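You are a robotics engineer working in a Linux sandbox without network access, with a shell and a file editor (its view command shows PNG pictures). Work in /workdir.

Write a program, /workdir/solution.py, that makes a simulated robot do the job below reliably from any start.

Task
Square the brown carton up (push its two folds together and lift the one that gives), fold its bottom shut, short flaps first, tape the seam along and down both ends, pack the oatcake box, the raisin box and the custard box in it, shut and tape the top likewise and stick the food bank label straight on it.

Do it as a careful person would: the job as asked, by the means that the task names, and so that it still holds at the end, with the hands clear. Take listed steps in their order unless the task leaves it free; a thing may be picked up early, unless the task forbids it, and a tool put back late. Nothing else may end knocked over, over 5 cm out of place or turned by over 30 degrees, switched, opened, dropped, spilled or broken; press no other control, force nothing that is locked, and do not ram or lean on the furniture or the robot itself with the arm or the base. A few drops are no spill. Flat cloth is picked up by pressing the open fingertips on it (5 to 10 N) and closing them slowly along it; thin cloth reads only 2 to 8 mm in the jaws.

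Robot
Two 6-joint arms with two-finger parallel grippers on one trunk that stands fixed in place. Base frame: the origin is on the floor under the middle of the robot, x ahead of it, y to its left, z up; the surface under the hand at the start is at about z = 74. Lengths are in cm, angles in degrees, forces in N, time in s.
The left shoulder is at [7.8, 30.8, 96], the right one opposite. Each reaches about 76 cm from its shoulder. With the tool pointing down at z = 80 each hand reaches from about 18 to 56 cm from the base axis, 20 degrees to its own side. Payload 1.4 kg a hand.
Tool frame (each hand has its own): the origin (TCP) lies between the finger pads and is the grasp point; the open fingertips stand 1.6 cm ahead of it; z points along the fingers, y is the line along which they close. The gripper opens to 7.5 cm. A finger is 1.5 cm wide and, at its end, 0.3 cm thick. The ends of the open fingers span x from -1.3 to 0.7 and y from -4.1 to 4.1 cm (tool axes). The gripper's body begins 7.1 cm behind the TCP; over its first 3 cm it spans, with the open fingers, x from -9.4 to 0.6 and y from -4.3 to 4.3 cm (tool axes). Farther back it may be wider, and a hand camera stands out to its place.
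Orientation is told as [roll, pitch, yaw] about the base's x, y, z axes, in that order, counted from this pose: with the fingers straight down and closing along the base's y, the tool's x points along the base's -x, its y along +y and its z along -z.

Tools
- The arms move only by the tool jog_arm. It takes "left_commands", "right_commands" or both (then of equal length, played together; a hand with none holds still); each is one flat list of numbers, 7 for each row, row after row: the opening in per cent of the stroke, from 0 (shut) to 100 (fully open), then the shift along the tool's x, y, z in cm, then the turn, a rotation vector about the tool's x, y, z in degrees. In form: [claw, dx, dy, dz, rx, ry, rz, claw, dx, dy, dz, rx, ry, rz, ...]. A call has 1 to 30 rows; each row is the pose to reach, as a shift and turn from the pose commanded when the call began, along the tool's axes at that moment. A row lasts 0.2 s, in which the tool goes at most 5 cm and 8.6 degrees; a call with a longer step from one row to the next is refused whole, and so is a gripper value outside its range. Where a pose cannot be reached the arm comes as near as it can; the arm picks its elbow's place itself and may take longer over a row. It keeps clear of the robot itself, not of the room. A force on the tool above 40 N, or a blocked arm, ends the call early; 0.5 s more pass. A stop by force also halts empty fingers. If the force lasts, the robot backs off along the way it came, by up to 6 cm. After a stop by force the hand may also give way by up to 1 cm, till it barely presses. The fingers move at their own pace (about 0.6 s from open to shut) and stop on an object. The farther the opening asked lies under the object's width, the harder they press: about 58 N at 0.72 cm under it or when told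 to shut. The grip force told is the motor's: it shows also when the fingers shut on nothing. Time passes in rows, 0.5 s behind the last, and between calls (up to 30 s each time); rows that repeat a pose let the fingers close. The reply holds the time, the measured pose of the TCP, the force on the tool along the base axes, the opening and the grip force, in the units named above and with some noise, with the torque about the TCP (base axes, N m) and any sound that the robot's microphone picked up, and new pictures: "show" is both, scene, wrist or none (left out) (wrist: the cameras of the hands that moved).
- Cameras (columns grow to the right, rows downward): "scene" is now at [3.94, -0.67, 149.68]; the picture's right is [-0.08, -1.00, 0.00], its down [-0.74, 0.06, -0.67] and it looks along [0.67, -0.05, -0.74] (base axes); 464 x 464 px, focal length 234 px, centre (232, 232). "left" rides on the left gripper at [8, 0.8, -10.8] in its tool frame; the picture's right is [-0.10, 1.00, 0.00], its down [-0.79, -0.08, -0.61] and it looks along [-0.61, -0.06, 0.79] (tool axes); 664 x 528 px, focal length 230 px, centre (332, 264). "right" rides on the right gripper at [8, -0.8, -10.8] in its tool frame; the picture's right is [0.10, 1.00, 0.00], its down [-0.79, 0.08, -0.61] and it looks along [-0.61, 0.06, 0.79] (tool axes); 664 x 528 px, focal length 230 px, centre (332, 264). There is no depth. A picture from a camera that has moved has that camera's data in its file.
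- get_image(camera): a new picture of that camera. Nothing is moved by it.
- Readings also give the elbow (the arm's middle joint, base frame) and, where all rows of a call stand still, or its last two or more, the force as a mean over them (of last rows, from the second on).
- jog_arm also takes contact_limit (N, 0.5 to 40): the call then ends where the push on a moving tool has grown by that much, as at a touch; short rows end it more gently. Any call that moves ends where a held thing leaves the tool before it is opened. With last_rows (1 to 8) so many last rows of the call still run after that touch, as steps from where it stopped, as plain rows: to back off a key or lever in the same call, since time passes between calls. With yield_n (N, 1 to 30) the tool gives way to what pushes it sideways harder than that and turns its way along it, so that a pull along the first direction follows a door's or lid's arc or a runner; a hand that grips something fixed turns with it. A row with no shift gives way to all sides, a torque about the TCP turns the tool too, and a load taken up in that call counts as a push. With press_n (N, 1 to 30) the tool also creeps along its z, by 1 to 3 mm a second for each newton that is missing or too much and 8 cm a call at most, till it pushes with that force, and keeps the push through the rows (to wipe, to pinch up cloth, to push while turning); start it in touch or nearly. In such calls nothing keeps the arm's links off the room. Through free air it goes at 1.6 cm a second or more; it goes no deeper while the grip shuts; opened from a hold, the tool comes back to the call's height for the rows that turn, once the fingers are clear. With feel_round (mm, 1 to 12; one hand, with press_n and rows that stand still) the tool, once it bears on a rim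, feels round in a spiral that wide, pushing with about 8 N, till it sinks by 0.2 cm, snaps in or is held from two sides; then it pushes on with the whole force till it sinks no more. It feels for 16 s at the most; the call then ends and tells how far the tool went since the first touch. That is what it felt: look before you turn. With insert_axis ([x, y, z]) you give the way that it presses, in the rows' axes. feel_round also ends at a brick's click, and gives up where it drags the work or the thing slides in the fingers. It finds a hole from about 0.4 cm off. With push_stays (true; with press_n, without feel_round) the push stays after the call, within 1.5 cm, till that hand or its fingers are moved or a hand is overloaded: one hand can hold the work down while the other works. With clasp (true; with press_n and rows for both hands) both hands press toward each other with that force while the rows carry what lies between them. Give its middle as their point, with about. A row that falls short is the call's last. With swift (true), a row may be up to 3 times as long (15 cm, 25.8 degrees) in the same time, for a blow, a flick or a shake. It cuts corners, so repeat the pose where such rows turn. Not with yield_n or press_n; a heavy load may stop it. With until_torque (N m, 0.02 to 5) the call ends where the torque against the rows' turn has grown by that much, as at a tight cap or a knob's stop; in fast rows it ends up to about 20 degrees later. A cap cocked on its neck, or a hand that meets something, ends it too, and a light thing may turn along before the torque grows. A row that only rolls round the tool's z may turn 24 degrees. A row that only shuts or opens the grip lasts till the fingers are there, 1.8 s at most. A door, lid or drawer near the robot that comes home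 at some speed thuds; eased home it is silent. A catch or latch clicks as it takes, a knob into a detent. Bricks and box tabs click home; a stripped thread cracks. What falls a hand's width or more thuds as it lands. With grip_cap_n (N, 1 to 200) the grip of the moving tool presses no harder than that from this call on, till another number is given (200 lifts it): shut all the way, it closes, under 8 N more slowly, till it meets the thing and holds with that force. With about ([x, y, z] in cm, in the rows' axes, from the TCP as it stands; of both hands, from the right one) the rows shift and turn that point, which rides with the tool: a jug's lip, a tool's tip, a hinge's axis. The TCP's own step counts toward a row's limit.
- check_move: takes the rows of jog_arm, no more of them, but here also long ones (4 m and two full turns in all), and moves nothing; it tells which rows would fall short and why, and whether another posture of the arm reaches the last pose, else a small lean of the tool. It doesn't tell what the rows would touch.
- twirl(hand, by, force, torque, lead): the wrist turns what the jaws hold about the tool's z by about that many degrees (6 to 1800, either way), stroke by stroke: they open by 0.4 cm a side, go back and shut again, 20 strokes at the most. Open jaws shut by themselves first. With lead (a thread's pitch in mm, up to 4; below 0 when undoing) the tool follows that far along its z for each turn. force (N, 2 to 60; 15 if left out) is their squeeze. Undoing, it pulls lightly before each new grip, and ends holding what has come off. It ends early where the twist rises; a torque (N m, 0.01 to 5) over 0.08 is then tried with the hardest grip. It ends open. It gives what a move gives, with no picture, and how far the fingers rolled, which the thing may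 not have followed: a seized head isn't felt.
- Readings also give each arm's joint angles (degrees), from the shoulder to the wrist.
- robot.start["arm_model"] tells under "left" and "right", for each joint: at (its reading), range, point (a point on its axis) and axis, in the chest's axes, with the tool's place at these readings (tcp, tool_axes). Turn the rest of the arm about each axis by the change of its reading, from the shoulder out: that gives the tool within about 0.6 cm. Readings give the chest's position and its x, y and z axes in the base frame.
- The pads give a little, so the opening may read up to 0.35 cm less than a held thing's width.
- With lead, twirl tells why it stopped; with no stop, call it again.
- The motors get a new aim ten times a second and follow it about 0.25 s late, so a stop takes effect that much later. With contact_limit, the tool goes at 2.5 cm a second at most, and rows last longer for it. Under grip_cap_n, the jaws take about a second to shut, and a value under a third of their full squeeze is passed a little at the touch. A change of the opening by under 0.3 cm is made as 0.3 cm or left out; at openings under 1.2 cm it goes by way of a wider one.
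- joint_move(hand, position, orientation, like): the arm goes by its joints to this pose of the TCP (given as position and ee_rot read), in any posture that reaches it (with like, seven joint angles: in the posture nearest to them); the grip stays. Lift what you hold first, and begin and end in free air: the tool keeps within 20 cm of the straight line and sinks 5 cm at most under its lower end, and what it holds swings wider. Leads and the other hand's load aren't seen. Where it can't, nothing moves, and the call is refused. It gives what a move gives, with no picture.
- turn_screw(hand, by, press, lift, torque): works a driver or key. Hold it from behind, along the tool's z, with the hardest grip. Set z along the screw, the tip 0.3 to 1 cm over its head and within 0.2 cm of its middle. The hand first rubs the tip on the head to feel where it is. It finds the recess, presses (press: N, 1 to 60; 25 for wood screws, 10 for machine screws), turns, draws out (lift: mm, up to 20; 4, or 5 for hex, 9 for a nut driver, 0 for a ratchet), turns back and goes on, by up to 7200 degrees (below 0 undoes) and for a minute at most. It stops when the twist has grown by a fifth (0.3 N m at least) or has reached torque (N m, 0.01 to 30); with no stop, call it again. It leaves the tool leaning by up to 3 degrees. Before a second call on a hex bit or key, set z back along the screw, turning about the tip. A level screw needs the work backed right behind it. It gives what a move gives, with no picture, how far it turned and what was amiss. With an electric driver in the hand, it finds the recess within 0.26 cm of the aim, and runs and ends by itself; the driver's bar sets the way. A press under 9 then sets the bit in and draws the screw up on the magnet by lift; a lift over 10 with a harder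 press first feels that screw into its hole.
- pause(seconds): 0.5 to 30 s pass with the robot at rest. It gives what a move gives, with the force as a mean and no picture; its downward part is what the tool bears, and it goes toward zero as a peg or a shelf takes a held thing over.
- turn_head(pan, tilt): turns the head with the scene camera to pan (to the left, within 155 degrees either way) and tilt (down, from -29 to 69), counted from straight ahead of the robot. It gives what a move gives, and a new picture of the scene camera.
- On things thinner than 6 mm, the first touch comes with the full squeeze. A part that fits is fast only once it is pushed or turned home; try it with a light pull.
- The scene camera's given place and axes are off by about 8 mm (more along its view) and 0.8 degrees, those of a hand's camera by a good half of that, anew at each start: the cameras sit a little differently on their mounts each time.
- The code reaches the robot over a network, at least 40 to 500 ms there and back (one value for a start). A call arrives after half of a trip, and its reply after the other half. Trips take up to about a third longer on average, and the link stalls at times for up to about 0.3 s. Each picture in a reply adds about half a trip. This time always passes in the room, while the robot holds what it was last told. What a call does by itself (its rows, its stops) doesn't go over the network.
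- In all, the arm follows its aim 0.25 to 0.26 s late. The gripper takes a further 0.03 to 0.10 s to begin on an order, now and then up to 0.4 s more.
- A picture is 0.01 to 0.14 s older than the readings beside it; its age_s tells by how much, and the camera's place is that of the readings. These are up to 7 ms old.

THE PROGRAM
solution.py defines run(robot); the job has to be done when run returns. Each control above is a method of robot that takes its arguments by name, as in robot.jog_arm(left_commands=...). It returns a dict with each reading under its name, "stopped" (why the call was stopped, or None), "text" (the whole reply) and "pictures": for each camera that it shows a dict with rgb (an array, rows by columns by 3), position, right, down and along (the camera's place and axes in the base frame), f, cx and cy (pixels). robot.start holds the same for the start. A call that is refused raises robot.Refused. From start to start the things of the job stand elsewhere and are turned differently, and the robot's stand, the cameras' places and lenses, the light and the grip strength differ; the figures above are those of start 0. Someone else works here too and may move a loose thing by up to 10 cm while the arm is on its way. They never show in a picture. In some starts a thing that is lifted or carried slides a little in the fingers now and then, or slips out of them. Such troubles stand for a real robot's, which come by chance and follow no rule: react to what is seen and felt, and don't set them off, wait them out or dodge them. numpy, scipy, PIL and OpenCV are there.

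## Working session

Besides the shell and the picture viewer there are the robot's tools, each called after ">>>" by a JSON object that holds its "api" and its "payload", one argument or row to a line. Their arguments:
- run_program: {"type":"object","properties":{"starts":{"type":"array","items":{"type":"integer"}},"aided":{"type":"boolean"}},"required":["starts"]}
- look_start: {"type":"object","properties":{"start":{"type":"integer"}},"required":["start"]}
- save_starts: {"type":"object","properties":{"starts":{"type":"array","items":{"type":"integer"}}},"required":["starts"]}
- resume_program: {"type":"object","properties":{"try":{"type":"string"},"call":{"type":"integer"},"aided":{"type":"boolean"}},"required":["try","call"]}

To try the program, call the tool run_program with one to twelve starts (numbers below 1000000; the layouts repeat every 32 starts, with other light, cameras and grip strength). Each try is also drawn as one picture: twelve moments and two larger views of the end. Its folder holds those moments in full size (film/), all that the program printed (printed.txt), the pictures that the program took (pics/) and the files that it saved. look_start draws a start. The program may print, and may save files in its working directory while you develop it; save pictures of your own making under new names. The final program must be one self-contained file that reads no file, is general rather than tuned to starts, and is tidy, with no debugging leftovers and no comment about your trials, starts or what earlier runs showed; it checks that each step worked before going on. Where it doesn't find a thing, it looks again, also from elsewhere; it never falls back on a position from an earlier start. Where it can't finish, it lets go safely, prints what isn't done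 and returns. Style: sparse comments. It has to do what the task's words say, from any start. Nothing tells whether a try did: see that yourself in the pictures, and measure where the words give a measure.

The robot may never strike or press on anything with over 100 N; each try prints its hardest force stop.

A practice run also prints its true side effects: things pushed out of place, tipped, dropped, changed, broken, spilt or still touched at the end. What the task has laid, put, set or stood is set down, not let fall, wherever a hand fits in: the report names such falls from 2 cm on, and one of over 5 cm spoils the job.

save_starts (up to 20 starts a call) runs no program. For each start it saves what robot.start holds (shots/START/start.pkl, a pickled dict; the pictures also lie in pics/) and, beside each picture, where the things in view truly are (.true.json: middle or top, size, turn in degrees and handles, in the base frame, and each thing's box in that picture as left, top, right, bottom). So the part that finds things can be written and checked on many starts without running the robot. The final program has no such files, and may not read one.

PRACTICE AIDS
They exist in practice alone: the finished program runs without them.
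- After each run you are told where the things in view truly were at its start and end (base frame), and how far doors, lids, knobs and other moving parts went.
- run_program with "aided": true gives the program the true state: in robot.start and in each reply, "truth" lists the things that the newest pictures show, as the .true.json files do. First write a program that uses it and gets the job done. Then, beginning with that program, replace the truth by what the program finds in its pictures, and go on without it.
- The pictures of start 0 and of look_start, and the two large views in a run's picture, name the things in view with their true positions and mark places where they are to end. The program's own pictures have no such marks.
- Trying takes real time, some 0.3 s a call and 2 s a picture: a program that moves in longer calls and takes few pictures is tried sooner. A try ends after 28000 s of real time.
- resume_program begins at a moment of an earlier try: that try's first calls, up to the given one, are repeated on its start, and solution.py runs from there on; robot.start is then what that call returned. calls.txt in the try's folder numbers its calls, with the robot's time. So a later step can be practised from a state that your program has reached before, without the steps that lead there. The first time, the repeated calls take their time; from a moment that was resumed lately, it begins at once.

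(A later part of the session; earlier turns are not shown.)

```bash
cd /workdir && sed -n 420,900p src/job.py
```

```text
        """Brings both fingertips onto opposite walls; returns how far out of their aims they bear."""
        self.travel(*(aim(h, 3.5, 0).but(Z * 2.5) for h in HANDS))
        self.confirm_carton()
        self.both(lambda h: aim(h, 1.5, 0), step=2)
        self.steady(*HANDS)
        self.both(lambda h: [aim(h, 0, 0), aim(h, -0.3, 4)], step=0.7)
        out = np.mean([(self.arm[h].point() - aim(h, 0, 0).p) @ (aim(h, 1, 0).p - aim(h, 0, 0).p) for h in HANDS])
        note(self, 'clasp', round(out, 2))
        if abs(out) > 1.2:
            raise Trouble('the fingers did not meet the walls')
        return out

    def swing(self, goal, turn):
        """Holds two opposite walls between shut fingertips, slides the carton and turns it as far as the arms allow."""
        def aim(h, out, f, t=0, up=0):
            centre = carton.foot + (goal - carton.foot) * t + Z * (self.hinge - 2.8 + up)
            return clasp_aim(centre, way + by * t, reach, h, 40 if carton.size[2] < self.hinge + 6 else 48, out, f, lead * (t > 0))

        carton = self.things['carton']
        pairs = [(90 + wrap(carton.yaw + offset, 180), reach) for offset, reach in ((0, LONG), (90, WIDE))]
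        strokes = [(np.clip(way + turn, 45, 135) - way, way, reach) for way, reach in pairs if abs(way - 90) < 53]
        by, way, reach = min(strokes, key=lambda s: abs(turn - s[0]))
        lead, force = np.clip(by / 5, -1, 1) * (0.3 + 0.55 * len(self.packed)), 5 + 0.7 * len(self.packed)
        out = self.clasp(aim)
        self.both(lambda h: [aim(h, out, force, t) for t in np.linspace(0, 1, 9)], step=1, hold=1)
        note(self, 'swung')
        self.both(lambda h: [aim(h, out, 0, 1), aim(h, 2, 0, 1), aim(h, 2.5, 0, 1, 3)], step=1)
        self.expect(Block(goal, carton.yaw + by, carton.size))

    def shove(self, by):
        """Pushes the carton away, or draws it nearer, by the two ends of a long wall."""
        carton, way = self.things['carton'], np.sign(by)
        goal = Block(carton.foot + X * by, 0, carton.size)
        self.travel(*(shove_aim(carton, h, way, 3).but((0, 2 * SIDE[h], 2)) for h in HANDS))
        self.confirm_carton()
        self.both(lambda h: shove_aim(carton, h, way, 1.5), step=2)
        self.steady(*HANDS)
        push = X * way * 0.5 * len(self.packed)
        self.both(lambda h: [shove_aim(place, h, way).but(f=push) for place in (carton, goal)], step=0.7, hold=1)
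        self.both(lambda h: [shove_aim(goal, h, way, 1.5), shove_aim(goal, h, way, 2).but((0, 4 * SIDE[h], 3))], step=1.5)
        self.expect(goal)

    def position(self, place=None, taped_end=False):
        """Brings the standing carton square onto its place; if asked, with its taped end to the left."""
        for _ in range(9):
            carton, goal = self.find_carton(), (place or self.spot).foot
            turn, off = -carton.yaw, carton.foot - goal
            if taped_end and self.sight.taped(carton, self.hinge + 0.3, -1) > self.sight.taped(carton, self.hinge + 0.3, 1) + 0.3:
                turn = (turn + 200) % 360 - 20 if abs(turn) < 20 else wrap(turn + 180)
            if abs(turn) > 8 or abs(off[1]) > 3:
                self.swing(goal, turn)
            elif not -1.6 < off[0] < 3:
                self.shove(-off[0])
            else:
                return carton
        raise Trouble('the carton does not come into place')

    def topple(self):
        """Lets the shut carton down on its far side, pivoting between two fingertips."""
        def aim(h, out, f, angle=0):
            return topple_aim(carton, edge, h, angle, out, f)

        shut = standing(UPTURNED, 90, 90)
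        if self.sight.taped(self.find_carton(shut), UPTURNED + 0.3, 1) < 0.3:
            return
        carton, edge = self.position(), self.spot.at(-6)
        out = self.clasp(aim)
        self.both(lambda h: [aim(h, out, 6, a) for a in range(0, 91, 10)], step=1, hold=2)
        note(self, 'toppled')
        self.both(lambda h: [aim(h, out, 0, 90), aim(h, 2, 0, 90), aim(h, 3.5, 0, 90).but(Z * 3)], step=1)
        self.expect(Block(edge + X * LYING[0] / 2, 0, LYING), LYING_FORM)
        if self.sight.taped(self.find_carton(LYING_FORM), LYING[2], 1) > 0.3:
            raise Trouble('the carton did not tip over')

    # ------------------------------------------------------------ flaps

    def touch_flaps(self, aims, confirm=True):
        """Brings fingertips onto flaps; aims gives their poses by how far off the card they are."""
        self.travel(**aims(3))
        if confirm:
            self.confirm_carton()
        self.go(**aims(1.5))
        self.steady(*aims(0))
        self.go(**aims(0), step=1)

    def crease(self, carton, long, hands, angles):
        """Folds flaps, matching the fingers' push to how far they lag; a hand that presses on the carton braces it."""
        braces = {h: arm.aim for h, arm in self.arm.items() if h not in hands and arm.aim.f.any()}
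        push, down = 5.5 if long else 4, dict.fromkeys(hands, 0)
        for angle in angles:
            for _ in range(5):
                aims = {h: flap_aim(carton, self.hinge, h, long, angle, 0, push, down[h]) for h in hands}
                sideways = sum(aim.f for aim in aims.values()) * (0.6, 0.6, 0)
                self.go(**aims, **{h: aim.but(f=aim.f - sideways) for h, aim in braces.items()}, step=1)
                off = {h: self.arm[h].point(aim.at) - aim.p for h, aim in aims.items()}
                lag = np.mean([flap_axes(carton, h, long, angle)[0] @ off[h] for h in hands])
                note(self, 'crease' if long else 'crs', angle, round(lag, 2), round(push, 1), A(*down.values()))
                push = np.clip(push + 1.8 * lag, 2, 10 if long else 7)
                for h in hands:
                    down[h] = np.clip(down[h] + 1.5 * (off[h][2] - lag * sin(angle)), -2, 3)
                if lag < 0.45:
                    break
            if abs(lag) > 2:
                raise Trouble('a flap does not follow the finger')

    def leave_flaps(self, carton, long, angles):
        self.go(**{h: [flap_aim(carton, self.hinge, h, long, a, 1.5) for a in np.linspace(angle - 12, 45, 5)] for h, angle in angles.items()}, step=1.5)

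    def fold_short(self):
        """Bends the short flaps well past level, so that they stay down; boxes inside stop the right one."""
        carton, before = self.position(), self.form
        deep = ['left'] if self.packed else HANDS
        self.touch_flaps(lambda out: {h: flap_aim(carton, self.hinge, h, False, 0, out) for h in HANDS})
        self.crease(carton, False, HANDS, (14, 24, 34, 46, 60, 75, 92))
        self.crease(carton, False, deep, (110, 130, 148))
        self.wait(4)
        self.leave_flaps(carton, False, {h: 148 if h in deep else 92 for h in HANDS})
        self.both(lambda h: flap_aim(carton, self.hinge, h, False, 40, 4), step=2)
        note(self, 'short')
        self.find_carton(standing(self.hinge, 90, 0), before)
        if self.form is before:
            raise Trouble('a short flap still stands')

    def fold_long(self):
        def flaps(*hands):
            return lambda out: {h: flap_aim(carton, self.hinge, h, True, 0, out) for h in hands}

        def short(*more):
            return flap_aim(carton, self.hinge, 'right', False, *more).but(carton.W @ X * 2.6, R=carton.W @ lean(90, 32), at=TIP, grip=0)

        carton, before, angles = self.position(), self.form, (12, 18, 24, 30, 36, 43, 50, 58, 66, 74, 82, 90)
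        aside = Block(carton.at(0, 5 * bool(self.packed)), carton.yaw, carton.size)
        if self.packed:
            self.touch_flaps(lambda out: {**flaps('left')(out), 'right': short(45, out)})
            self.go(right=[short(70, 0, 2), short(95, 0, 11)], step=1)
            self.crease(carton, True, ['left'], angles[:8])
            self.go(right=[short(85), short(50, 3), short(30, 5)], step=1.5)
            self.crease(carton, True, ['left'], angles[8:])
            self.leave_flaps(carton, True, {'left': 90})
            self.go([flap_aim(aside, self.hinge, 'left', True, *more) for more in ((45, 1.5), (56,), (74, 0, 3), (90, 0, 11))], step=1.2)
            self.touch_flaps(flaps('right'), False)
            self.crease(carton, True, ['right'], angles)
        else:
            self.touch_flaps(flaps(*HANDS))
            self.crease(carton, True, HANDS, angles)
        self.go(flap_aim(aside, self.hinge, 'left', True, 90, 0, 9), flap_aim(carton, self.hinge, 'right', True, 90, 0, 9))
        self.wait(4)
        self.leave_flaps(carton, True, {'right': 90})
        self.leave_flaps(aside, True, {'left': 90})
        self.go(self.left.aim.but((0, 3, 4)), self.right.aim.but((-1, -6, 3)))
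        note(self, 'short')
        self.expect(carton, standing(self.hinge, 90, 53))
        self.find_carton(self.form, before)
        if self.form is before:
            raise Trouble('a long flap still stands')

    def hold(self, carton):
        """Presses both long flaps shut under the left hand's open jaws."""
        above = carton.size[2] - self.hinge
        self.travel(hold_aim(carton, self.hinge, above + 3))
        self.confirm_carton()
        self.steady('left')
        self.go([hold_aim(carton, self.hinge, min(z, above), f) for z, f in ((4, 0), (2, 3), (0.4, 8), (0.4, 15))], step=1)
        note(self, 'held')
        if abs(self.left.point()[2] - self.left.aim.p[2]) > 1.3:
            raise Trouble('the flaps do not lie flat')
        self.things['carton'] = Block(carton.foot, carton.yaw, (*carton.size[:2], self.hinge + 0.3))

    # ------------------------------------------------------------ tape

    def confirm_gun(self, gun):
        return self.unmoved('tape gun', gun, self.peer('right').gun(Block(gun.at(6), 0, (36, 36, 6))), 2.5)

    def swivel_gun(self, to):
        gun = self.things['gun']
        self.travel(right=swivel_aim(gun, 8, 100))
        self.confirm_gun(gun)
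        self.go(right=swivel_aim(gun), step=2)
        self.go(right=swivel_aim(gun, 0, 0), hold=3, grip_cap_n=200)
        if not 1.5 < self.right.width < 3.6:
            raise Trouble('missed the tape gun')
        self.go(right=[swivel_aim(blend(gun, to, t), 0.5) for t in (0, 0.5, 1)] + [swivel_aim(to)], step=1, turn=3)
        self.go(right=swivel_aim(to, 0, 100), hold=2)
        self.go(right=swivel_aim(to, 8))
        self.things['gun'] = to
        self.survey()

    def gun_slack(self, gun):
        return self.slack('right', [gun_aim(gun, up) for up in (0, 8)], 'gun')

    def gun_station(self, gun):
        """The nearest place for the gun where the hand can take it the way it tapes with."""
        places = [Gun(gun.foot + (x, y, 0), yaw) for x, y, yaw in product(range(-10, 7, 2), range(-10, 11, 2), range(20, 61, 5))]
        others = self.blocks('gun')[1:] + [Block(self.spot.foot, 0, (40, 54, 10))]
        for place in sorted(places, key=lambda g: norm(g.at(9.5) - gun.at(9.5)) + abs(g.yaw - gun.yaw) / 6):
            if place.at(-9)[0] > self.edge and self.gun_slack(place) > 3.5 and min(b.gap(place.rim()) for b in others) > 2:
                return place
        raise Trouble('no place to take the tape gun from')

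    def ready_gun(self):
        self.survey()
        self.gun_home = self.gun_home or self.things['gun']
        for _ in range(2):
            if self.gun_slack(self.things['gun']) < 1:
                self.swivel_gun(self.gun_station(self.things['gun']))

    def stow_gun(self):
        """Leaves the gun as it was found."""
        for _ in range(3):
            self.survey()
            gun, home = self.things['gun'], self.gun_home
            if norm(gun.at(9.5) - home.at(9.5)) < 2 and abs(gun.yaw - home.yaw) < 10:
                return
            self.swivel_gun(home)
        raise Trouble('the tape gun is not back in its place')

    def take_gun(self):
        gun = self.things['gun']
        self.travel(right=gun_aim(gun, 8))
        self.go(right=gun_aim(gun, 3.5))
        seen = self.confirm_gun(gun)
        self.go(right=gun_aim(seen, 3))
        self.steady('right')
        self.go(right=gun_aim(seen), step=1.2)
        self.go(right=gun_aim(seen, grip=0), hold=4, grip_cap_n=200)
        note(self, 'gun', self.right.width)
        if not 1.5 < self.right.width < 3.6:
            raise Trouble('missed the tape gun')
        place = seen if self.gun_slack(gun) > 2 else self.gun_station(gun)
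        del self.things['gun']
        self.right.held = np.column_stack([(GUN_BALLS[:, :3] - 2 * X) @ GUN_GRIP, GUN_BALLS[:, 3]])
        self.right.load, self.put_down = (4.5, GUN_GRIP.T @ X * 8), lambda: self.set_gun(place)
        self.go(right=gun_aim(seen, 10, 0), step=2)
        return place

    def set_gun(self, place):
        self.travel(right=gun_aim(place, 9, 0), step=3, turn=6)
        self.go(right=[gun_aim(place, 3, 0), gun_aim(place, 0.3, 0)], step=1.2)
        self.right.held = self.right.load = self.put_down = None
        self.go(right=gun_aim(place, 0, 0), step=1)
        self.go(right=gun_aim(place), hold=3)
        self.things['gun'] = place
        self.go(right=gun_aim(place, 8), step=2)

    def run_tape(self, carton):
        """Lays tape up the right end wall and along the seam to just past its middle."""
        def aim(*more):
            return roller_aim(carton, self.hinge, roller, *more)

        def roll(y, z, fy=0, fz=0, **options):
            self.go(hold_aim(carton, self.hinge, 0.4, 15, 0.6 * fy), aim(y, z, fy, fz), step=0.7, **options)
            at = carton.W.T @ (self.right.point(roller) - carton.at(z=self.hinge))
            note(self, 'roll', round(y, 1), round(z, 1), fy, fz, at)
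            return at[1:]

        roller = GUN_GRIP.T @ (ROLLER - 2 * X)
        self.travel(right=aim(-LONG - 6, -3), step=3, turn=6)
        self.steady('right')
        seen = self.look().roller(self.right.point(roller))
        note(self, 'roller', seen is not None and seen - self.right.point(roller))
        if seen is None:
            raise Trouble('the tape gun sits askew in the hand')
        roller = self.right.R.T @ (seen - self.right.p)
        low = max(-6.5, 5 - self.hinge)
        roll(-LONG - 3.5, low)
        self.steady('right')
        self.right.way_out = [aim(-LONG - 5, 0), aim(-LONG - 6, 5)]
        wall = roll(-LONG + 0.3, low, hold=1)[0]
        roll(wall, low, 6.5)
        roll(wall, -0.6, 6.5)
        for z in np.arange(0, 4.5, 0.6):
            y, top = roll(wall, z, 2.5)
            if y > wall + 1.8:
                break
        else:
            raise Trouble('the roller did not get over the edge')
        self.right.way_out = []
        for y, force in ((2.8, 2), (2.4, 7.5), (2.4, 7.5)):
            top = roll(wall + y, top - 0.3, 0, -force)[1] + 0.2
        roll(wall + 14.4, top, 0.9, -7.5)
        self.go(right=[aim(wall + 14.4, top), aim(wall + 13, top + 4), aim(wall + 4, top + 6)], step=1.2)

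    def tape_end(self, second):
        self.ready_gun()
        carton = self.position(taped_end=second)
        self.hold(carton)
        place = self.take_gun()
        self.run_tape(carton)
        self.set_gun(place)
        self.go([hold_aim(carton, self.hinge, 0.4), hold_aim(carton, self.hinge, 5)], step=1.2)
        self.travel(REST['left'], inspect_aim(carton, self.hinge))
        down = self.peer('right').tape_down(carton, self.hinge)
        carton = self.find_carton(standing(self.hinge, 90, 90), self.form)
        along = min(self.sight.taped(carton, self.hinge + 0.3, side) for side in (-1, 1)[:1 + second])
        note(self, 'taped', along, down)
        if along < 0.9 or down < 3:
            raise Trouble('the tape does not cover the seam and the end')
        self.expect(carton, standing(self.hinge, 90, 90))

    # ------------------------------------------------------------ packing

    def pack(self, name):
        hold = pack_way(self.position(), BOXES[name], len(self.packed))[0]
        options = [(*hold, 0, turn) for turn in (0, 180)]
        if not self.grasps(name, options) and self.park(name):
            self.position()
        if not self.grasps(name, options):
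            raise Trouble(f'no hold on the {name}')
        carton = self.things['carton']
        aims = pack_way(carton, BOXES[name], len(self.packed))[1]
        self.lift_box(name, self.grasps(name, options)[0])
        self.travel(aims[0], step=3)
        self.steady('left')
        self.confirm_carton()
        for i, aim in enumerate(aims[1:]):
            self.left.way_out = aims[i::-1]
            self.go(aim, step=1.2)
            note(self, 'pack', name)
        self.release(1)
        self.leave('left')
        note(self, 'pack', name)
        if not self.peer('left').patches(name, Block(carton.foot, carton.yaw, (15, 22, 8)), 8, 2):
            raise Trouble(f'the {name} is not in the carton')
        self.packed.append(name)

    # ------------------------------------------------------------ label

    def take_label(self):
        """Pinches the end that overhangs the feeder and peels the label off; returns the hand and its tilt."""
        def rating(hand, tilt):
            way = [label_aim(label, hand, *more, tilt=tilt) for more in ((-3, 2), (-1.5, 0), (1.5, 0), (-2, 12))]
            return min(self.slack(hand, way, 'feeder'), 2.5) - tilt / 50

        self.find_label(True)
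        label = self.label
        hand, tilt = max(product(HANDS, (48, 55, 62, 68)), key=lambda way: rating(*way) - (way[1] < 55))
        self.travel(**{hand: label_aim(label, hand, -3, 2, tilt=tilt)})
        seen = self.peer(hand).label(Block(label.foot, 0, (30, 30, 8)))
        label = blend(label, self.unmoved('label', label, seen, 3), 0.7)
        self.one(hand, label_aim(label, hand, -1.5, tilt=tilt))
        self.steady(hand)
        self.one(hand, label_aim(label, hand, 1.5, tilt=tilt), step=1)
        self.arm[hand].paper = True
        self.one(hand, label_aim(label, hand, 1.5, 1, 0, tilt), hold=6, grip_cap_n=15)
        note(self, 'pinch', hand, tilt, 'food bank label')
        self.one(hand, [label_aim(label, hand, 1, 4, 0, tilt), label_aim(label, hand, -2, 12, 0, tilt)], step=1.5)
        self.arm[hand].held = np.array([[0, 0, 4, 4], [0, 1.5 * SIDE[hand], 8.5, 4]])
        return hand, tilt

    def stick_label(self):
        limit = self.things['feeder'].corners()[:, 0].min() - 21
        carton = self.position(Block((max(min(39, limit), self.edge + 9, 33), -1, TABLE), 0, LABEL))
        hand, tilt = self.holder = self.holder or self.take_label()
        other, s = HANDS[hand == 'left'], SIDE[hand]
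        hover, goal = (Block(carton.at(x, s * y, UPRIGHT + 0.2), carton.yaw, LABEL) for x, y in ((-2.5, 5), (2.6, 0)))
        self.travel(**{hand: stick_aim(hover, hand, tilt, -3, 11)})
        self.steady(hand)
        self.confirm_carton()
        end = Block(hover.at(0, -5.5 * s, 3), hover.yaw, LABEL)
        seen = self.sight.label_end(end, s)
        note(self, 'over', 'food bank label', carton.yaw, seen and seen.foot - end.foot, seen and seen.yaw)
        self.arm[hand].held = self.holder = None
        if seen is None:
            self.arm[hand].paper = False
            raise Trouble('the label is not in the hand')
        place = goal
        self.one(hand, stick_aim(place, hand, tilt, -3, 10.5))
        self.steady(hand)
        self.one(hand, [stick_aim(place, hand, tilt, -9.7 * (1 - cos(a)), 0.7 + 9.7 * sin(a)) for a in (48, 36, 24, 12, 0)], step=0.8)
        note(self, 'laid', 'food bank label')
        self.travel(**{other: rub_aim(goal, other, 0, 4, 5)})
        self.one(other, [rub_aim(goal, other, 0, *more) for more in ((3.8, 0), (3.8, 0, 6), (3.8, 1), (0.3, 1.5), (0.3, 0), (0.3, 0, 9))], step=1)
        self.one(hand, stick_aim(place, hand, tilt, 0.3, 1.2, 20), hold=3)
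        self.one(hand, [stick_aim(place, hand, tilt, 4.5, 1.2, 20), stick_aim(place, hand, tilt, 12, 6, 20)], step=0.8)
        self.arm[hand].paper = False
        self.one(other, [rub_aim(goal, other, 0, 0.3, up) for up in (0, 1.5, 6)], step=1.5)

    def smooth_label(self):
        """Presses the label down all over, and checks that it lies straight."""
        carton = self.position()
        label = self.sight.stuck_label(carton, Block(carton.at(z=UPRIGHT + 0.2), carton.yaw, LABEL))
        note(self, 'done', 'food bank label', carton.yaw, label and label.foot - carton.foot, label and label.yaw)
        if label is None or abs(wrap(label.yaw - carton.yaw, 180)) > 8:
            raise Trouble('the label does not lie straight on the top')
        self.travel(rub_aim(label, 'left', 0, -3.8, 4))
        self.confirm_carton()
        for y, x in product((-3.8, 0, 3.8), (-2.2, 2.2)):
            self.go([rub_aim(label, 'left', x, y, *more) for more in ((1.5,), (0,), (0, 6), (0,), (1.5,))], step=1.5)
        self.go(self.left.aim.but(Z * 4))

    def plan(self):
        def shut(end):
            return [(f'fold the {end} short flaps', self.fold_short), (f'fold the {end} long flaps', self.fold_long),
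                    (f'tape one end of the {end}', self.tape_end, False), (f'tape the other end of the {end}', self.tape_end, True)]

        return [('find the things', self.begin), ('clear the table', self.clear_table), ('make room', self.make_room),
                ('square the carton up', self.square_up), ('stand it on end', self.stand_up, UPTURNED, TUBE_FORM), *shut('bottom'),
                ('tip it over', self.topple), ('stand it upright', self.stand_up, UPRIGHT, LYING_FORM),
                *((f'pack the {name}', self.pack, name) for name in BOXES), *shut('top'),
                ('stick the label on', self.stick_label), ('press the label down', self.smooth_label), ('put the tape gun back', self.stow_gun)]
```

```bash
cd /workdir && cat src/bot.py src/poses.py src/main.py
```

```text
# ---------------------------------------------------------------- motion

HANDS = ('left', 'right')
TCP, TIP = A(0, 0, 0), A(-0.1, 0, 1.6)
CLEAR = 3.0


class Trouble(Exception):
    pass


class Aim:
    """Where the tool point `at` is to be, the tool's axes, the force it exerts and the grip."""

    def __init__(self, p, R, at=TIP, f=(0, 0, 0), grip=None):
        self.p, self.R, self.at, self.f, self.grip = A(*p), R, A(*at), A(*f), grip

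    def point(self, at):
        return self.p + self.R @ (at - self.at)

    def but(self, by=(0, 0, 0), **changes):
        aim = Aim(**{**vars(self), **changes})
        aim.p = aim.p + A(*by)
        return aim

    def joints(self, hand):
        return ik(hand, self.point(TCP), self.R)


REST = {hand: Aim((17, 47 * s, 101), lean(55 * s, 8), TCP) for hand, s in SIDE.items()}


class Arm:
    def __init__(self, hand, reading):
        self.hand, self.load, self.held, self.paper, self.way_out = hand, None, None, False, []
        self.grip = 100 if reading[hand + '_grip_width'] > 7 else 0
        self.read(reading)
        self.settle()

    def read(self, reading):
        hand = self.hand
        self.p, self.R = A(*reading[hand + '_position']), rpy(*reading[hand + '_ee_rot'])
        self.force, self.width = A(*reading[hand + '_force']), reading[hand + '_grip_width']

    def settle(self):
        self.sent = self.p, self.R
        self.aim = Aim(self.p, self.R, TCP, grip=self.grip)
        self.q, self.play, self.trim = self.aim.joints(self.hand)[0], np.zeros(6), np.zeros(6)

    def point(self, at=TIP):
        return self.p + self.R @ at

    def command(self, aim):
        """The pose to ask for, so that the soft joints come to rest at the aim."""
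        q = aim.joints(self.hand)[0]
        self.play = np.clip(self.play + (q - self.q) / 0.12, -1, 1)
        self.trim = self.trim * np.exp(-norm(q - self.q) / 40)
        self.q, self.aim, self.grip = q, aim, aim.grip
        ask = q + self.play * FRICTION + self.trim + give(self.hand, q, aim.p, aim.f)
        if self.load:
            ask += give(self.hand, q, aim.point(self.load[1]), self.load[0] * Z)
        return fk(self.hand, np.clip(ask, LIMITS[:, 0] + 0.7, LIMITS[:, 1] - 0.7))


def between(hand, a, b, t, swing):
    f = a.f + (b.f - a.f) * t
    if swing:
        qa, qb = a.joints(hand)[0], b.joints(hand)[0]
        p, R = fk(hand, qa + (qb - qa) * t)
        return Aim(p + R @ b.at, R, b.at, f, b.grip)
    start = a.point(b.at)
    return Aim(start + (b.p - start) * t, a.R @ rotv(logr(a.R.T @ b.R) * t), b.at, f, b.grip)


def span(a, b, step, turn):
    return max(norm(b[0] - a[0]) / step, norm(logr(a[1].T @ b[1])) / turn)


class Body:
    def __init__(self, robot):
        self.robot, self.last = robot, robot.start
        self.arm = {hand: Arm(hand, robot.start) for hand in HANDS}
        self.left, self.right = self.arm['left'], self.arm['right']

    def blocks(self):
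        return [Block((60, 0, 64), 0, (90, 200, 10))]

    def take(self, reply):
        self.last = reply
        for arm in self.arm.values():
            arm.read(reply)
        return reply

    def move(self, left=None, right=None, step=4.0, turn=7.5, hold=0, swing=False, **options):
        """Runs the hands through their aims together; False if the robot stopped short."""
        ways = {h: list(w) if isinstance(w, (list, tuple)) else [w]
                for h, w in zip(HANDS, (left, right)) if w is not None}
        rows = {h: [] for h in ways}
        for k in range(max(map(len, ways.values()))):
            legs, count = {}, 1
            for h, way in ways.items():
                a, b = self.arm[h].aim, way[min(k, len(way) - 1)]
                b = b.but(grip=a.grip) if b.grip is None else b
                poses = [between(h, a, b, t, swing) for t in np.linspace(0, 1, 5 if swing else 2)]
                poses = [(m.point(TCP), m.R) for m in poses]
                length = sum(span(p, q, step, turn) for p, q in zip(poses, poses[1:]))
                legs[h], count = (a, b), max(count, int(np.ceil(max(length, norm(b.f - a.f) / 2.5))))
            for i in range(1, count + 1):
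                for h, (a, b) in legs.items():
                    rows[h].append((*self.arm[h].command(between(h, a, b, i / count, swing)), b.grip))
        return self.play({h: r + r[-1:] * hold for h, r in rows.items()}, **options)

    def play(self, rows, **options):
        queue, at = [], {h: self.arm[h].sent for h in rows}
        for row in zip(*rows.values()):
            row = dict(zip(rows, row))
            count = int(max(span(at[h], row[h], 4.9, 8.4) for h in row)) + 1
            for t in np.arange(1, count + 1) / count:
                queue.append({h: (at[h][0] + (p - at[h][0]) * t, at[h][1] @ rotv(logr(at[h][1].T @ R) * t), grip)
                              for h, (p, R, grip) in row.items()})
            at = row
        for i in range(0, len(queue), 30):
            part, commands = queue[i:i + 30], {}
            for h in rows:
                p, R = self.arm[h].sent
                commands[h + '_commands'] = [float(v) for row in part for v in
                                             (row[h][2], *(R.T @ (row[h][0] - p)), *logr(R.T @ row[h][1]))]
                self.arm[h].sent = part[-1][h][:2]
            try:
                reply = self.take(self.robot.jog_arm(**commands, **options))
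            except self.robot.Refused:
                reply = {'stopped': 'refused', 'text': ''}
            lost = re.search(r'row (\d+) \((\w+) hand\): the held thing left', reply['text'])
            if lost and self.arm[lost[2]].paper:
                return self.play_on(queue[i + int(lost[1]) - 1:], **options)
            if reply['stopped'] or 'out of reach' in reply['text']:
                for h in HANDS if reply['stopped'] else rows:
                    self.arm[h].settle()
                return False
        return True

    def play_on(self, queue, **options):
        """Paper is too thin for the jaws to tell that they hold it, so such a stop means nothing."""
        rows = {h: [row.get(h, (*arm.sent, arm.grip)) for row in queue] for h, arm in self.arm.items()}
        for arm in self.arm.values():
            arm.sent = arm.p, arm.R
        return self.play(rows, **options)

    def steady(self, *hands, within=0.15, tries=3):
        """Trims the joints of hands in free air until the readings meet the aims."""
        for _ in range(tries):
            rows = {}
            for h in hands:
                arm = self.arm[h]
                if norm(arm.point(arm.aim.at) - arm.aim.p) > within:
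                    error = arm.q - ik(h, arm.p, arm.R)[0]
                    off = np.abs(error) > 0.1
                    arm.trim = arm.trim + np.where(off & (arm.play * error > 0), np.clip(error, -3, 3), 0)
                    arm.play = np.where(off, np.sign(error), arm.play)
                    rows[h] = [(*arm.command(arm.aim), arm.grip)]
            if not rows or not self.play(rows):
                break

    def shape(self, hand, q):
        arm = self.arm[hand]
        s = balls(hand, q, arm.grip * 0.075)
        if arm.held is None:
            return s
        p, R = fk(hand, q)
        return np.vstack([s, np.column_stack([p + arm.held[:, :3] @ R.T, arm.held[:, 3]])])

    def leeway(self, q, hands):
        s = {h: self.shape(h, q[h]) for h in HANDS}
        moving = np.vstack([s[h] for h in hands])
        return min(apart(*s.values()) - 1, off_plate(moving) + 1, *(b.gap(moving) for b in self.blocks()))

    def routes(self, start, goal):
        def raised(q, by, hands):
            return {h: q[h] + A(0, -by, 0, 0, 0, 0) * (h in hands) for h in HANDS}

        both = [h for h in HANDS if goal[h] is not start[h]]
        rest = {h: REST[h].joints(h)[0] if h in both else start[h] for h in HANDS}
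        stops = [[]] + [[{**start, h: goal[h]}] for h in both if len(both) == 2] + [[rest], [rest, {**goal, 'left': rest['left']}]]
        for middle in stops:
            for up, down in ((0, 0), (0, 10), (10, 0), (10, 10), (10, 22), (22, 10), (22, 22), (35, 35)):
                way = [start, *middle, goal]
                path = [start]
                for a, b in zip(way, way[1:]):
                    hands = [h for h in HANDS if a[h] is not b[h]]
                    path += [raised(a, up, hands)] * (up > 0) + [raised(b, down, hands)] * (down > 0) + [b]
                yield path

    def travel(self, left=None, right=None, **options):
        """Swings the hands to their aims on a way that keeps clear of everything known."""
        aims = {h: aim for h, aim in zip(HANDS, (left, right)) if aim is not None}
        for h, aim in aims.items():
            self.arm[h].grip = max(self.arm[h].grip, aim.grip or 0)
        start = {h: self.arm[h].q for h in HANDS}
        goal = {**start, **{h: aim.joints(h)[0] for h, aim in aims.items()}}
        ends = [(q, min(self.leeway(q, aims), CLEAR) - 0.4) for q in (start, goal)]
        best = -np.inf, None
        for path in self.routes(start, goal):
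            worst = 0
            for a, b in zip(path, path[1:]):
                count = int(max(np.abs(a[h] - b[h]).max() for h in aims) / 4) + 2
                for t in np.arange(1, count + 1) / count:
                    q = {h: a[h] + (b[h] - a[h]) * t for h in HANDS}
                    need = min(CLEAR, *(gap + 0.04 * max(norm(q[h] - end[h]) for h in aims) for end, gap in ends))
                    worst = min(worst, self.leeway(q, aims) - need)
                    if worst < best[0]:
                        break
            if worst > best[0]:
                best = worst, path
            if worst == 0:
                break
        if best[0] < -2:
            raise Trouble('no free way for the arms')
        ways = {h: [Aim(*fk(h, q[h]), TCP) for q in best[1][1:-1]] + [aim] for h, aim in aims.items()}
        if not self.move(**ways, swing=True, **options):
            raise Trouble('an arm was stopped on its way')

    def rest(self, *hands):
        away = [h for h in hands or HANDS if norm(self.arm[h].q - REST[h].joints(h)[0]) > 1]
        if away:
            self.travel(**{h: REST[h] for h in away})


# ---------------------------------------------------------------- the things, and the hands' poses on them

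TABLE = 74.0
LONG, WIDE, WALL, FLAP = 11.2, 7.7, 10.1, 7.5
FLAT, TUBE, LYING = A(25.2, 37.4, 1.3), A(25.2, 22.8, 15.8), A(17.9, 22.8, 15.8)
UPTURNED, UPRIGHT = 17.7, 10.6
BOXES = {'oatcake box': A(13, 5.6, 4), 'raisin box': A(10, 5.4, 3.6), 'custard box': A(11, 5.5, 4.2)}
LABEL, FEEDER = A(11.4, 7.6, 7.5), A(11.8, 12, 7.5)
GUN_GRIP = frame(A(cos(60), 0, -sin(60)), A(1, 0, 1))
HEAD = {'pan': 0, 'tilt': 69}
LOOKOUT = {hand: Aim((30, 36 * s, 108), lean(-35 * s, 12), TCP, grip=100) for hand, s in SIDE.items()}
HUB, ROLLER = A(12.8, 2.7, 0), A(23.4, -3.4, 0)
GUN_BALLS = np.array([[-4, 0, 0, 2.2], [0, 0, 0, 2.2], [4, 0, 0, 2.2], [*HUB, 5.6], [18, -1, 0, 3.5], [*ROLLER, 2]])


class Gun(Block):
    """The tape gun lying on its side, told by the middle of its handle."""

    def __init__(self, foot, yaw):
        super().__init__(foot, yaw, (0, 0, 0))

    def rim(self):
        return np.array([[*self.at(x, y, 2.9), r] for x, y, _, r in GUN_BALLS])

    def gap(self, s):
        return apart(self.rim(), s)


def eased(hand, aim):
    """The aim with the tool leant outward just as far as the arm needs."""
    axis = unit(np.cross(aim.p - A(6, 30 * SIDE[hand], 0), Z))
    leant = (aim.but(R=rotv(axis * tilt) @ aim.R) for tilt in range(0, 46, 3))
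    return next((a for a in leant if a.joints(hand)[1] > 3), aim)


def box_aim(box, grasp, up=0, grip=None):
    """grasp: how far the jaws sit from the middle, and their pitch, side lean and turn on the box."""
    shift, pitch, side, turn = grasp
    W = box.W @ rotv(Z * turn)
    R = W @ rpy(side, pitch, 0)
    tcp = W @ A(shift, 0, box.size[2] - 0.4 - abs(side) / 40)
    return Aim(box.at(z=up), R, -R.T @ tcp, grip=grip)


def pack_way(carton, size, count):
    """The grasp for the first, second or third box, and the jaws' way down between the standing flaps."""
    z = size[2] + 0.3
    if count == 2:
        return (-2.2, 0), [eased('left', Aim(carton.at(-3.2, -2, z + up), carton.W @ DOWN, TCP)) for up in (20, 15, 11, 6.5, 3.7)]
    x, tilt = ((-3, 8), (3.6, -13))[count]
    way = [(0, 1.5, 25, 0), (0, 1.5, 15, 0), (0, 1.5, 9.2, 0), (0.8, -1.1, 9.2, 0), (0.9, -1.2, 7.2, 2), (1, -2.2, z + 1.8, 10), (1, -2.3, z + 0.4, 10)]
    return (0, -10), [eased('left', Aim(carton.at(x * k, y, h), carton.W @ rotv(Y * tilt * k) @ lean(-90, pitch), TCP)) for k, y, h, pitch in way]


def off_body(hand, aims, margin):
    """The first of the aims that keeps so far from the robot's base plate, or else the last."""
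    def gap(aim):
        q = aim.joints(hand)[0]
        return off_plate(balls(hand, q + give(hand, q, aim.p, aim.f), (aim.grip or 0) * 0.075))

    return next((aim for aim in aims if gap(aim) > margin), aims[-1])


def drag_aim(flat, hand, z, f=(0, 0, 0)):
    R = lean(-40, 25) if hand == 'left' else lean(15, 15)
    aim = eased(hand, Aim(flat.at(-2, 14 * SIDE[hand], z), R, f=(0, 0, -6), grip=0))
    return off_body(hand, [aim.but(R=rotv(Y * tilt) @ aim.R) for tilt in range(0, 21, 2)], 2.5).but(f=f)


def pin_aims(flat):
    """The left fingertip on the lower layer's near edge: as it feels its way, and as it holds, leant clear of the rising walls."""
    def aim(x, side, pitch, f):
        return Aim(flat.at(x - 12.6, 6), flat.W @ rotv(-Y * pitch) @ rotv(-X * side) @ lean(0, 0, -90), f=flat.W @ A(*f), grip=0)

    y = flat.at(-12.6, 6)[1]
    sides = [np.interp(y, [-24, -14, -6], [28, 10, 4]), -8, -20][:3 if y > -10 else 1]
    options = [(side, pitch, (3, 0, 14 - pitch)) for pitch in (34, 32, 30) for side in sides]
    holds = [aim(1, *option) for option in options]
    hold = off_body('left', holds, 0.8)
    side = options[holds.index(hold)][0]
    return off_body('left', [aim(-1.6, side, pitch, (0, 0, -11)) for pitch in range(30, 8, -2)], 0.9), hold


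def raise_aim(flat, floor, angle, out=0, f=0):
    """The right hand's lower finger under the fold that gives, with its wall raised to an angle."""
    up, r = np.interp(angle, [0, 20, 60, 90], [0, 0.8, 1.6, 0]), np.interp(angle, [60, 90], [15, 13.4])
    inward = A(0, sin(angle), cos(angle))
    p = A(np.interp(angle, [45, 100], [-10, 1.5]), -3.75 - r * cos(angle), floor + r * sin(angle))
    p -= inward * (0.35 + out) if angle > 60 else Y * out
    forward = np.interp(flat.at(-10, -18.7)[0], [28, 38], [-8, 22])
    R = rotv(X * np.interp(angle, [0, 30, 80, 140], [48, 45, 25, 20])) @ lean(0, np.interp(angle, [30, 100], [forward, 2]))
    return Aim(flat.at(*p), flat.W @ R, TIP - A(0, 3.8, up), flat.W @ (Y if angle < 90 else inward) * f, 100)


def upend_aim(lying, angle, pitch=None, depth=2.5, up=0.5, grip=0):
    """The right jaws round the upper near flap, with the carton tipped over its far edge by an angle."""
    length = lying.size[0]
    R = rotv(Y * (pitch or np.clip(angle, 27, 84))) @ frame(A(cos(30), sin(30), 0), A(sin(30), -cos(30), 0))
    return Aim(lying.at(length / 2, 0, up) + lying.W @ rotv(Y * angle) @ A(depth - length, -1.5, 15.4), lying.W @ R, TCP, grip=grip)


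def flap_axes(carton, hand, long, angle):
    """A folding flap's outward normal, and the way from its crease to its edge."""
    out = carton.W @ (-X if long else Y) * SIDE[hand]
    return np.array([out * cos(angle) + Z * sin(angle), Z * cos(angle) - out * sin(angle)])


def flap_aim(carton, hinge, hand, long, angle, out=0, push=0, down=0):
    s, axes = SIDE[hand], flap_axes(carton, hand, long, angle)
    if long:
        p = carton.at(-s * WIDE, 2 * s - 1 - (hinge == UPRIGHT), hinge) + A(0.5 + out, np.interp(angle, [30, 90], [6, 5.5])) @ axes
        tilt = np.interp(carton.foot[0], [36, 39], [54, 60]) if hinge == UPTURNED else np.interp(angle, [30, 58, 90], [54, 50, 34])
        R, at = lean(0, tilt) if s > 0 else lean(91, 57), TIP
    else:
        p = carton.at(0, s * LONG, hinge - 0.4) + A(0.3 + out, 5.9) @ axes
        R, at = lean(-s * 90, np.interp(angle, [0, 45, 90, 135, 150], [18, 22, 30, 28, 19])), TIP - X * np.interp(angle, [20, 60], [0.7, 0])
    return Aim(p, carton.W @ R, at, -push * axes[0] - Z * down, 100 * (s > 0 or not long))


def hold_aim(carton, hinge, z, f=0, brace=0):
    return Aim(carton.at(0, 8.3, hinge + z), carton.W @ lean(-90, 34), f=carton.W @ A(0, -brace, -f), grip=100)


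def swivel_aim(gun, up=0, grip=None):
    return eased('right', Aim(gun.at(2, 0, 2.9 + up), gun.W @ DOWN, TCP, grip=grip))


def gun_aim(gun, up=0, grip=100):
    return Aim(gun.at(2, 0, 2.9 + up), gun.W @ GUN_GRIP, TCP, grip=grip)


def roller_aim(carton, hinge, roller, y, z, fy=0, fz=0):
    R = np.column_stack([-Z, -Y, -X]) @ GUN_GRIP
    return Aim(carton.at(0, y, hinge + z), carton.W @ R, roller, carton.W @ A(0, fy, fz), 0)


def inspect_aim(carton, hinge):
    return eased('right', Aim(carton.at(0, -LONG - 11, hinge + 3), carton.W @ lean(90, 55), TCP, grip=100))


def clasp_aim(centre, way, reach, hand, tilt, out=0, f=0, lead=0):
    """A shut fingertip on the wall whose normal heads `way` (the left hand's), or on the one opposite."""
    outward = SIDE[hand] * A(cos(way), sin(way), 0)
    p = centre + outward * (reach + 0.4 + out) + np.cross(Z, outward) * lead
    return Aim(p, lean(-SIDE[hand] * 74, tilt), f=-outward * f, grip=0)


def shove_aim(carton, hand, way, out=0):
    """A shut fingertip by the end of the near wall (way 1) or the far one (way -1)."""
    s = SIDE[hand]
    return eased(hand, Aim(carton.at(-way * (WIDE + 0.5 + out), s * 8.3, 7.5), carton.W @ lean(-s * (90 - 6 * way), 52), grip=0))


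def topple_aim(carton, edge, hand, angle, out=0, f=0):
    """A shut fingertip as a pivot on an end wall, with the carton tipped over its far edge by an angle."""
    s, k = SIDE[hand], np.interp(angle, [0, 40], [0, 1])
    W = rotv(Z * carton.yaw * (1 - k))
    p = carton.at(WIDE) * (1 - k) + edge * k + W @ rotv(Y * angle) @ A(-12.3, s * (LONG + 0.4 + out), 12)
    return Aim(p, W @ rotv(-Y * 12) @ rotv(-X * 42 * s) @ DOWN, f=-W @ Y * s * f, grip=0)


def label_aim(label, hand, depth, up=0, grip=40, tilt=68):
    return Aim(label.at(depth - 5.7, 0, 7.5 + up), label.W @ lean(0, tilt, 90 * SIDE[hand]), grip=grip)


def stick_aim(place, hand, tilt, back, up, grip=0):
    s = SIDE[hand]
    return Aim(place.at(0, s * (3.8 + back), up), place.W @ lean(-90 * s, tilt, 90 * s), grip=grip)


def rub_aim(place, hand, x, y, up, f=0):
    s = SIDE[hand]
    return Aim(place.at(x, s * y, up), place.W @ lean(-90 * s, 40), f=-Z * f, grip=0)


def spacing(a, b):
    return min(a.gap(b.rim()), b.gap(a.rim()))


def blend(a, b, t):
    return Block(a.foot + (b.foot - a.foot) * t, a.yaw + wrap(b.yaw - a.yaw, 180) * t, a.size)

TAGS = 'begin clear room square upend short1 long1 tape1 tape2 topple upright pack1 pack2 pack3 short2 long2 tape3 tape4 label smooth stow'.split()
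def run(robot):
    b = restore(robot) if RESUME else Job(robot); stages = list(zip(TAGS, b.plan()))
    if RESUME: stages = stages[TAGS.index(STAGE) + 1:]
    for tag, (_, f, *args) in stages:
        try: b.attempt(f, *args, tries=TRIES)
        except Trouble as e: print('TROUBLE', tag, e, b.last['t']); break
        out(f"== {tag} {b.last['t']}", False); checkpoint(b, tag)
        if tag == UNTIL: break
    print('END', tag, b.last['t'])
    if tag != 'stow': robot.get_image(camera='scene'); robot.turn_head(pan=150, tilt=-20)
```

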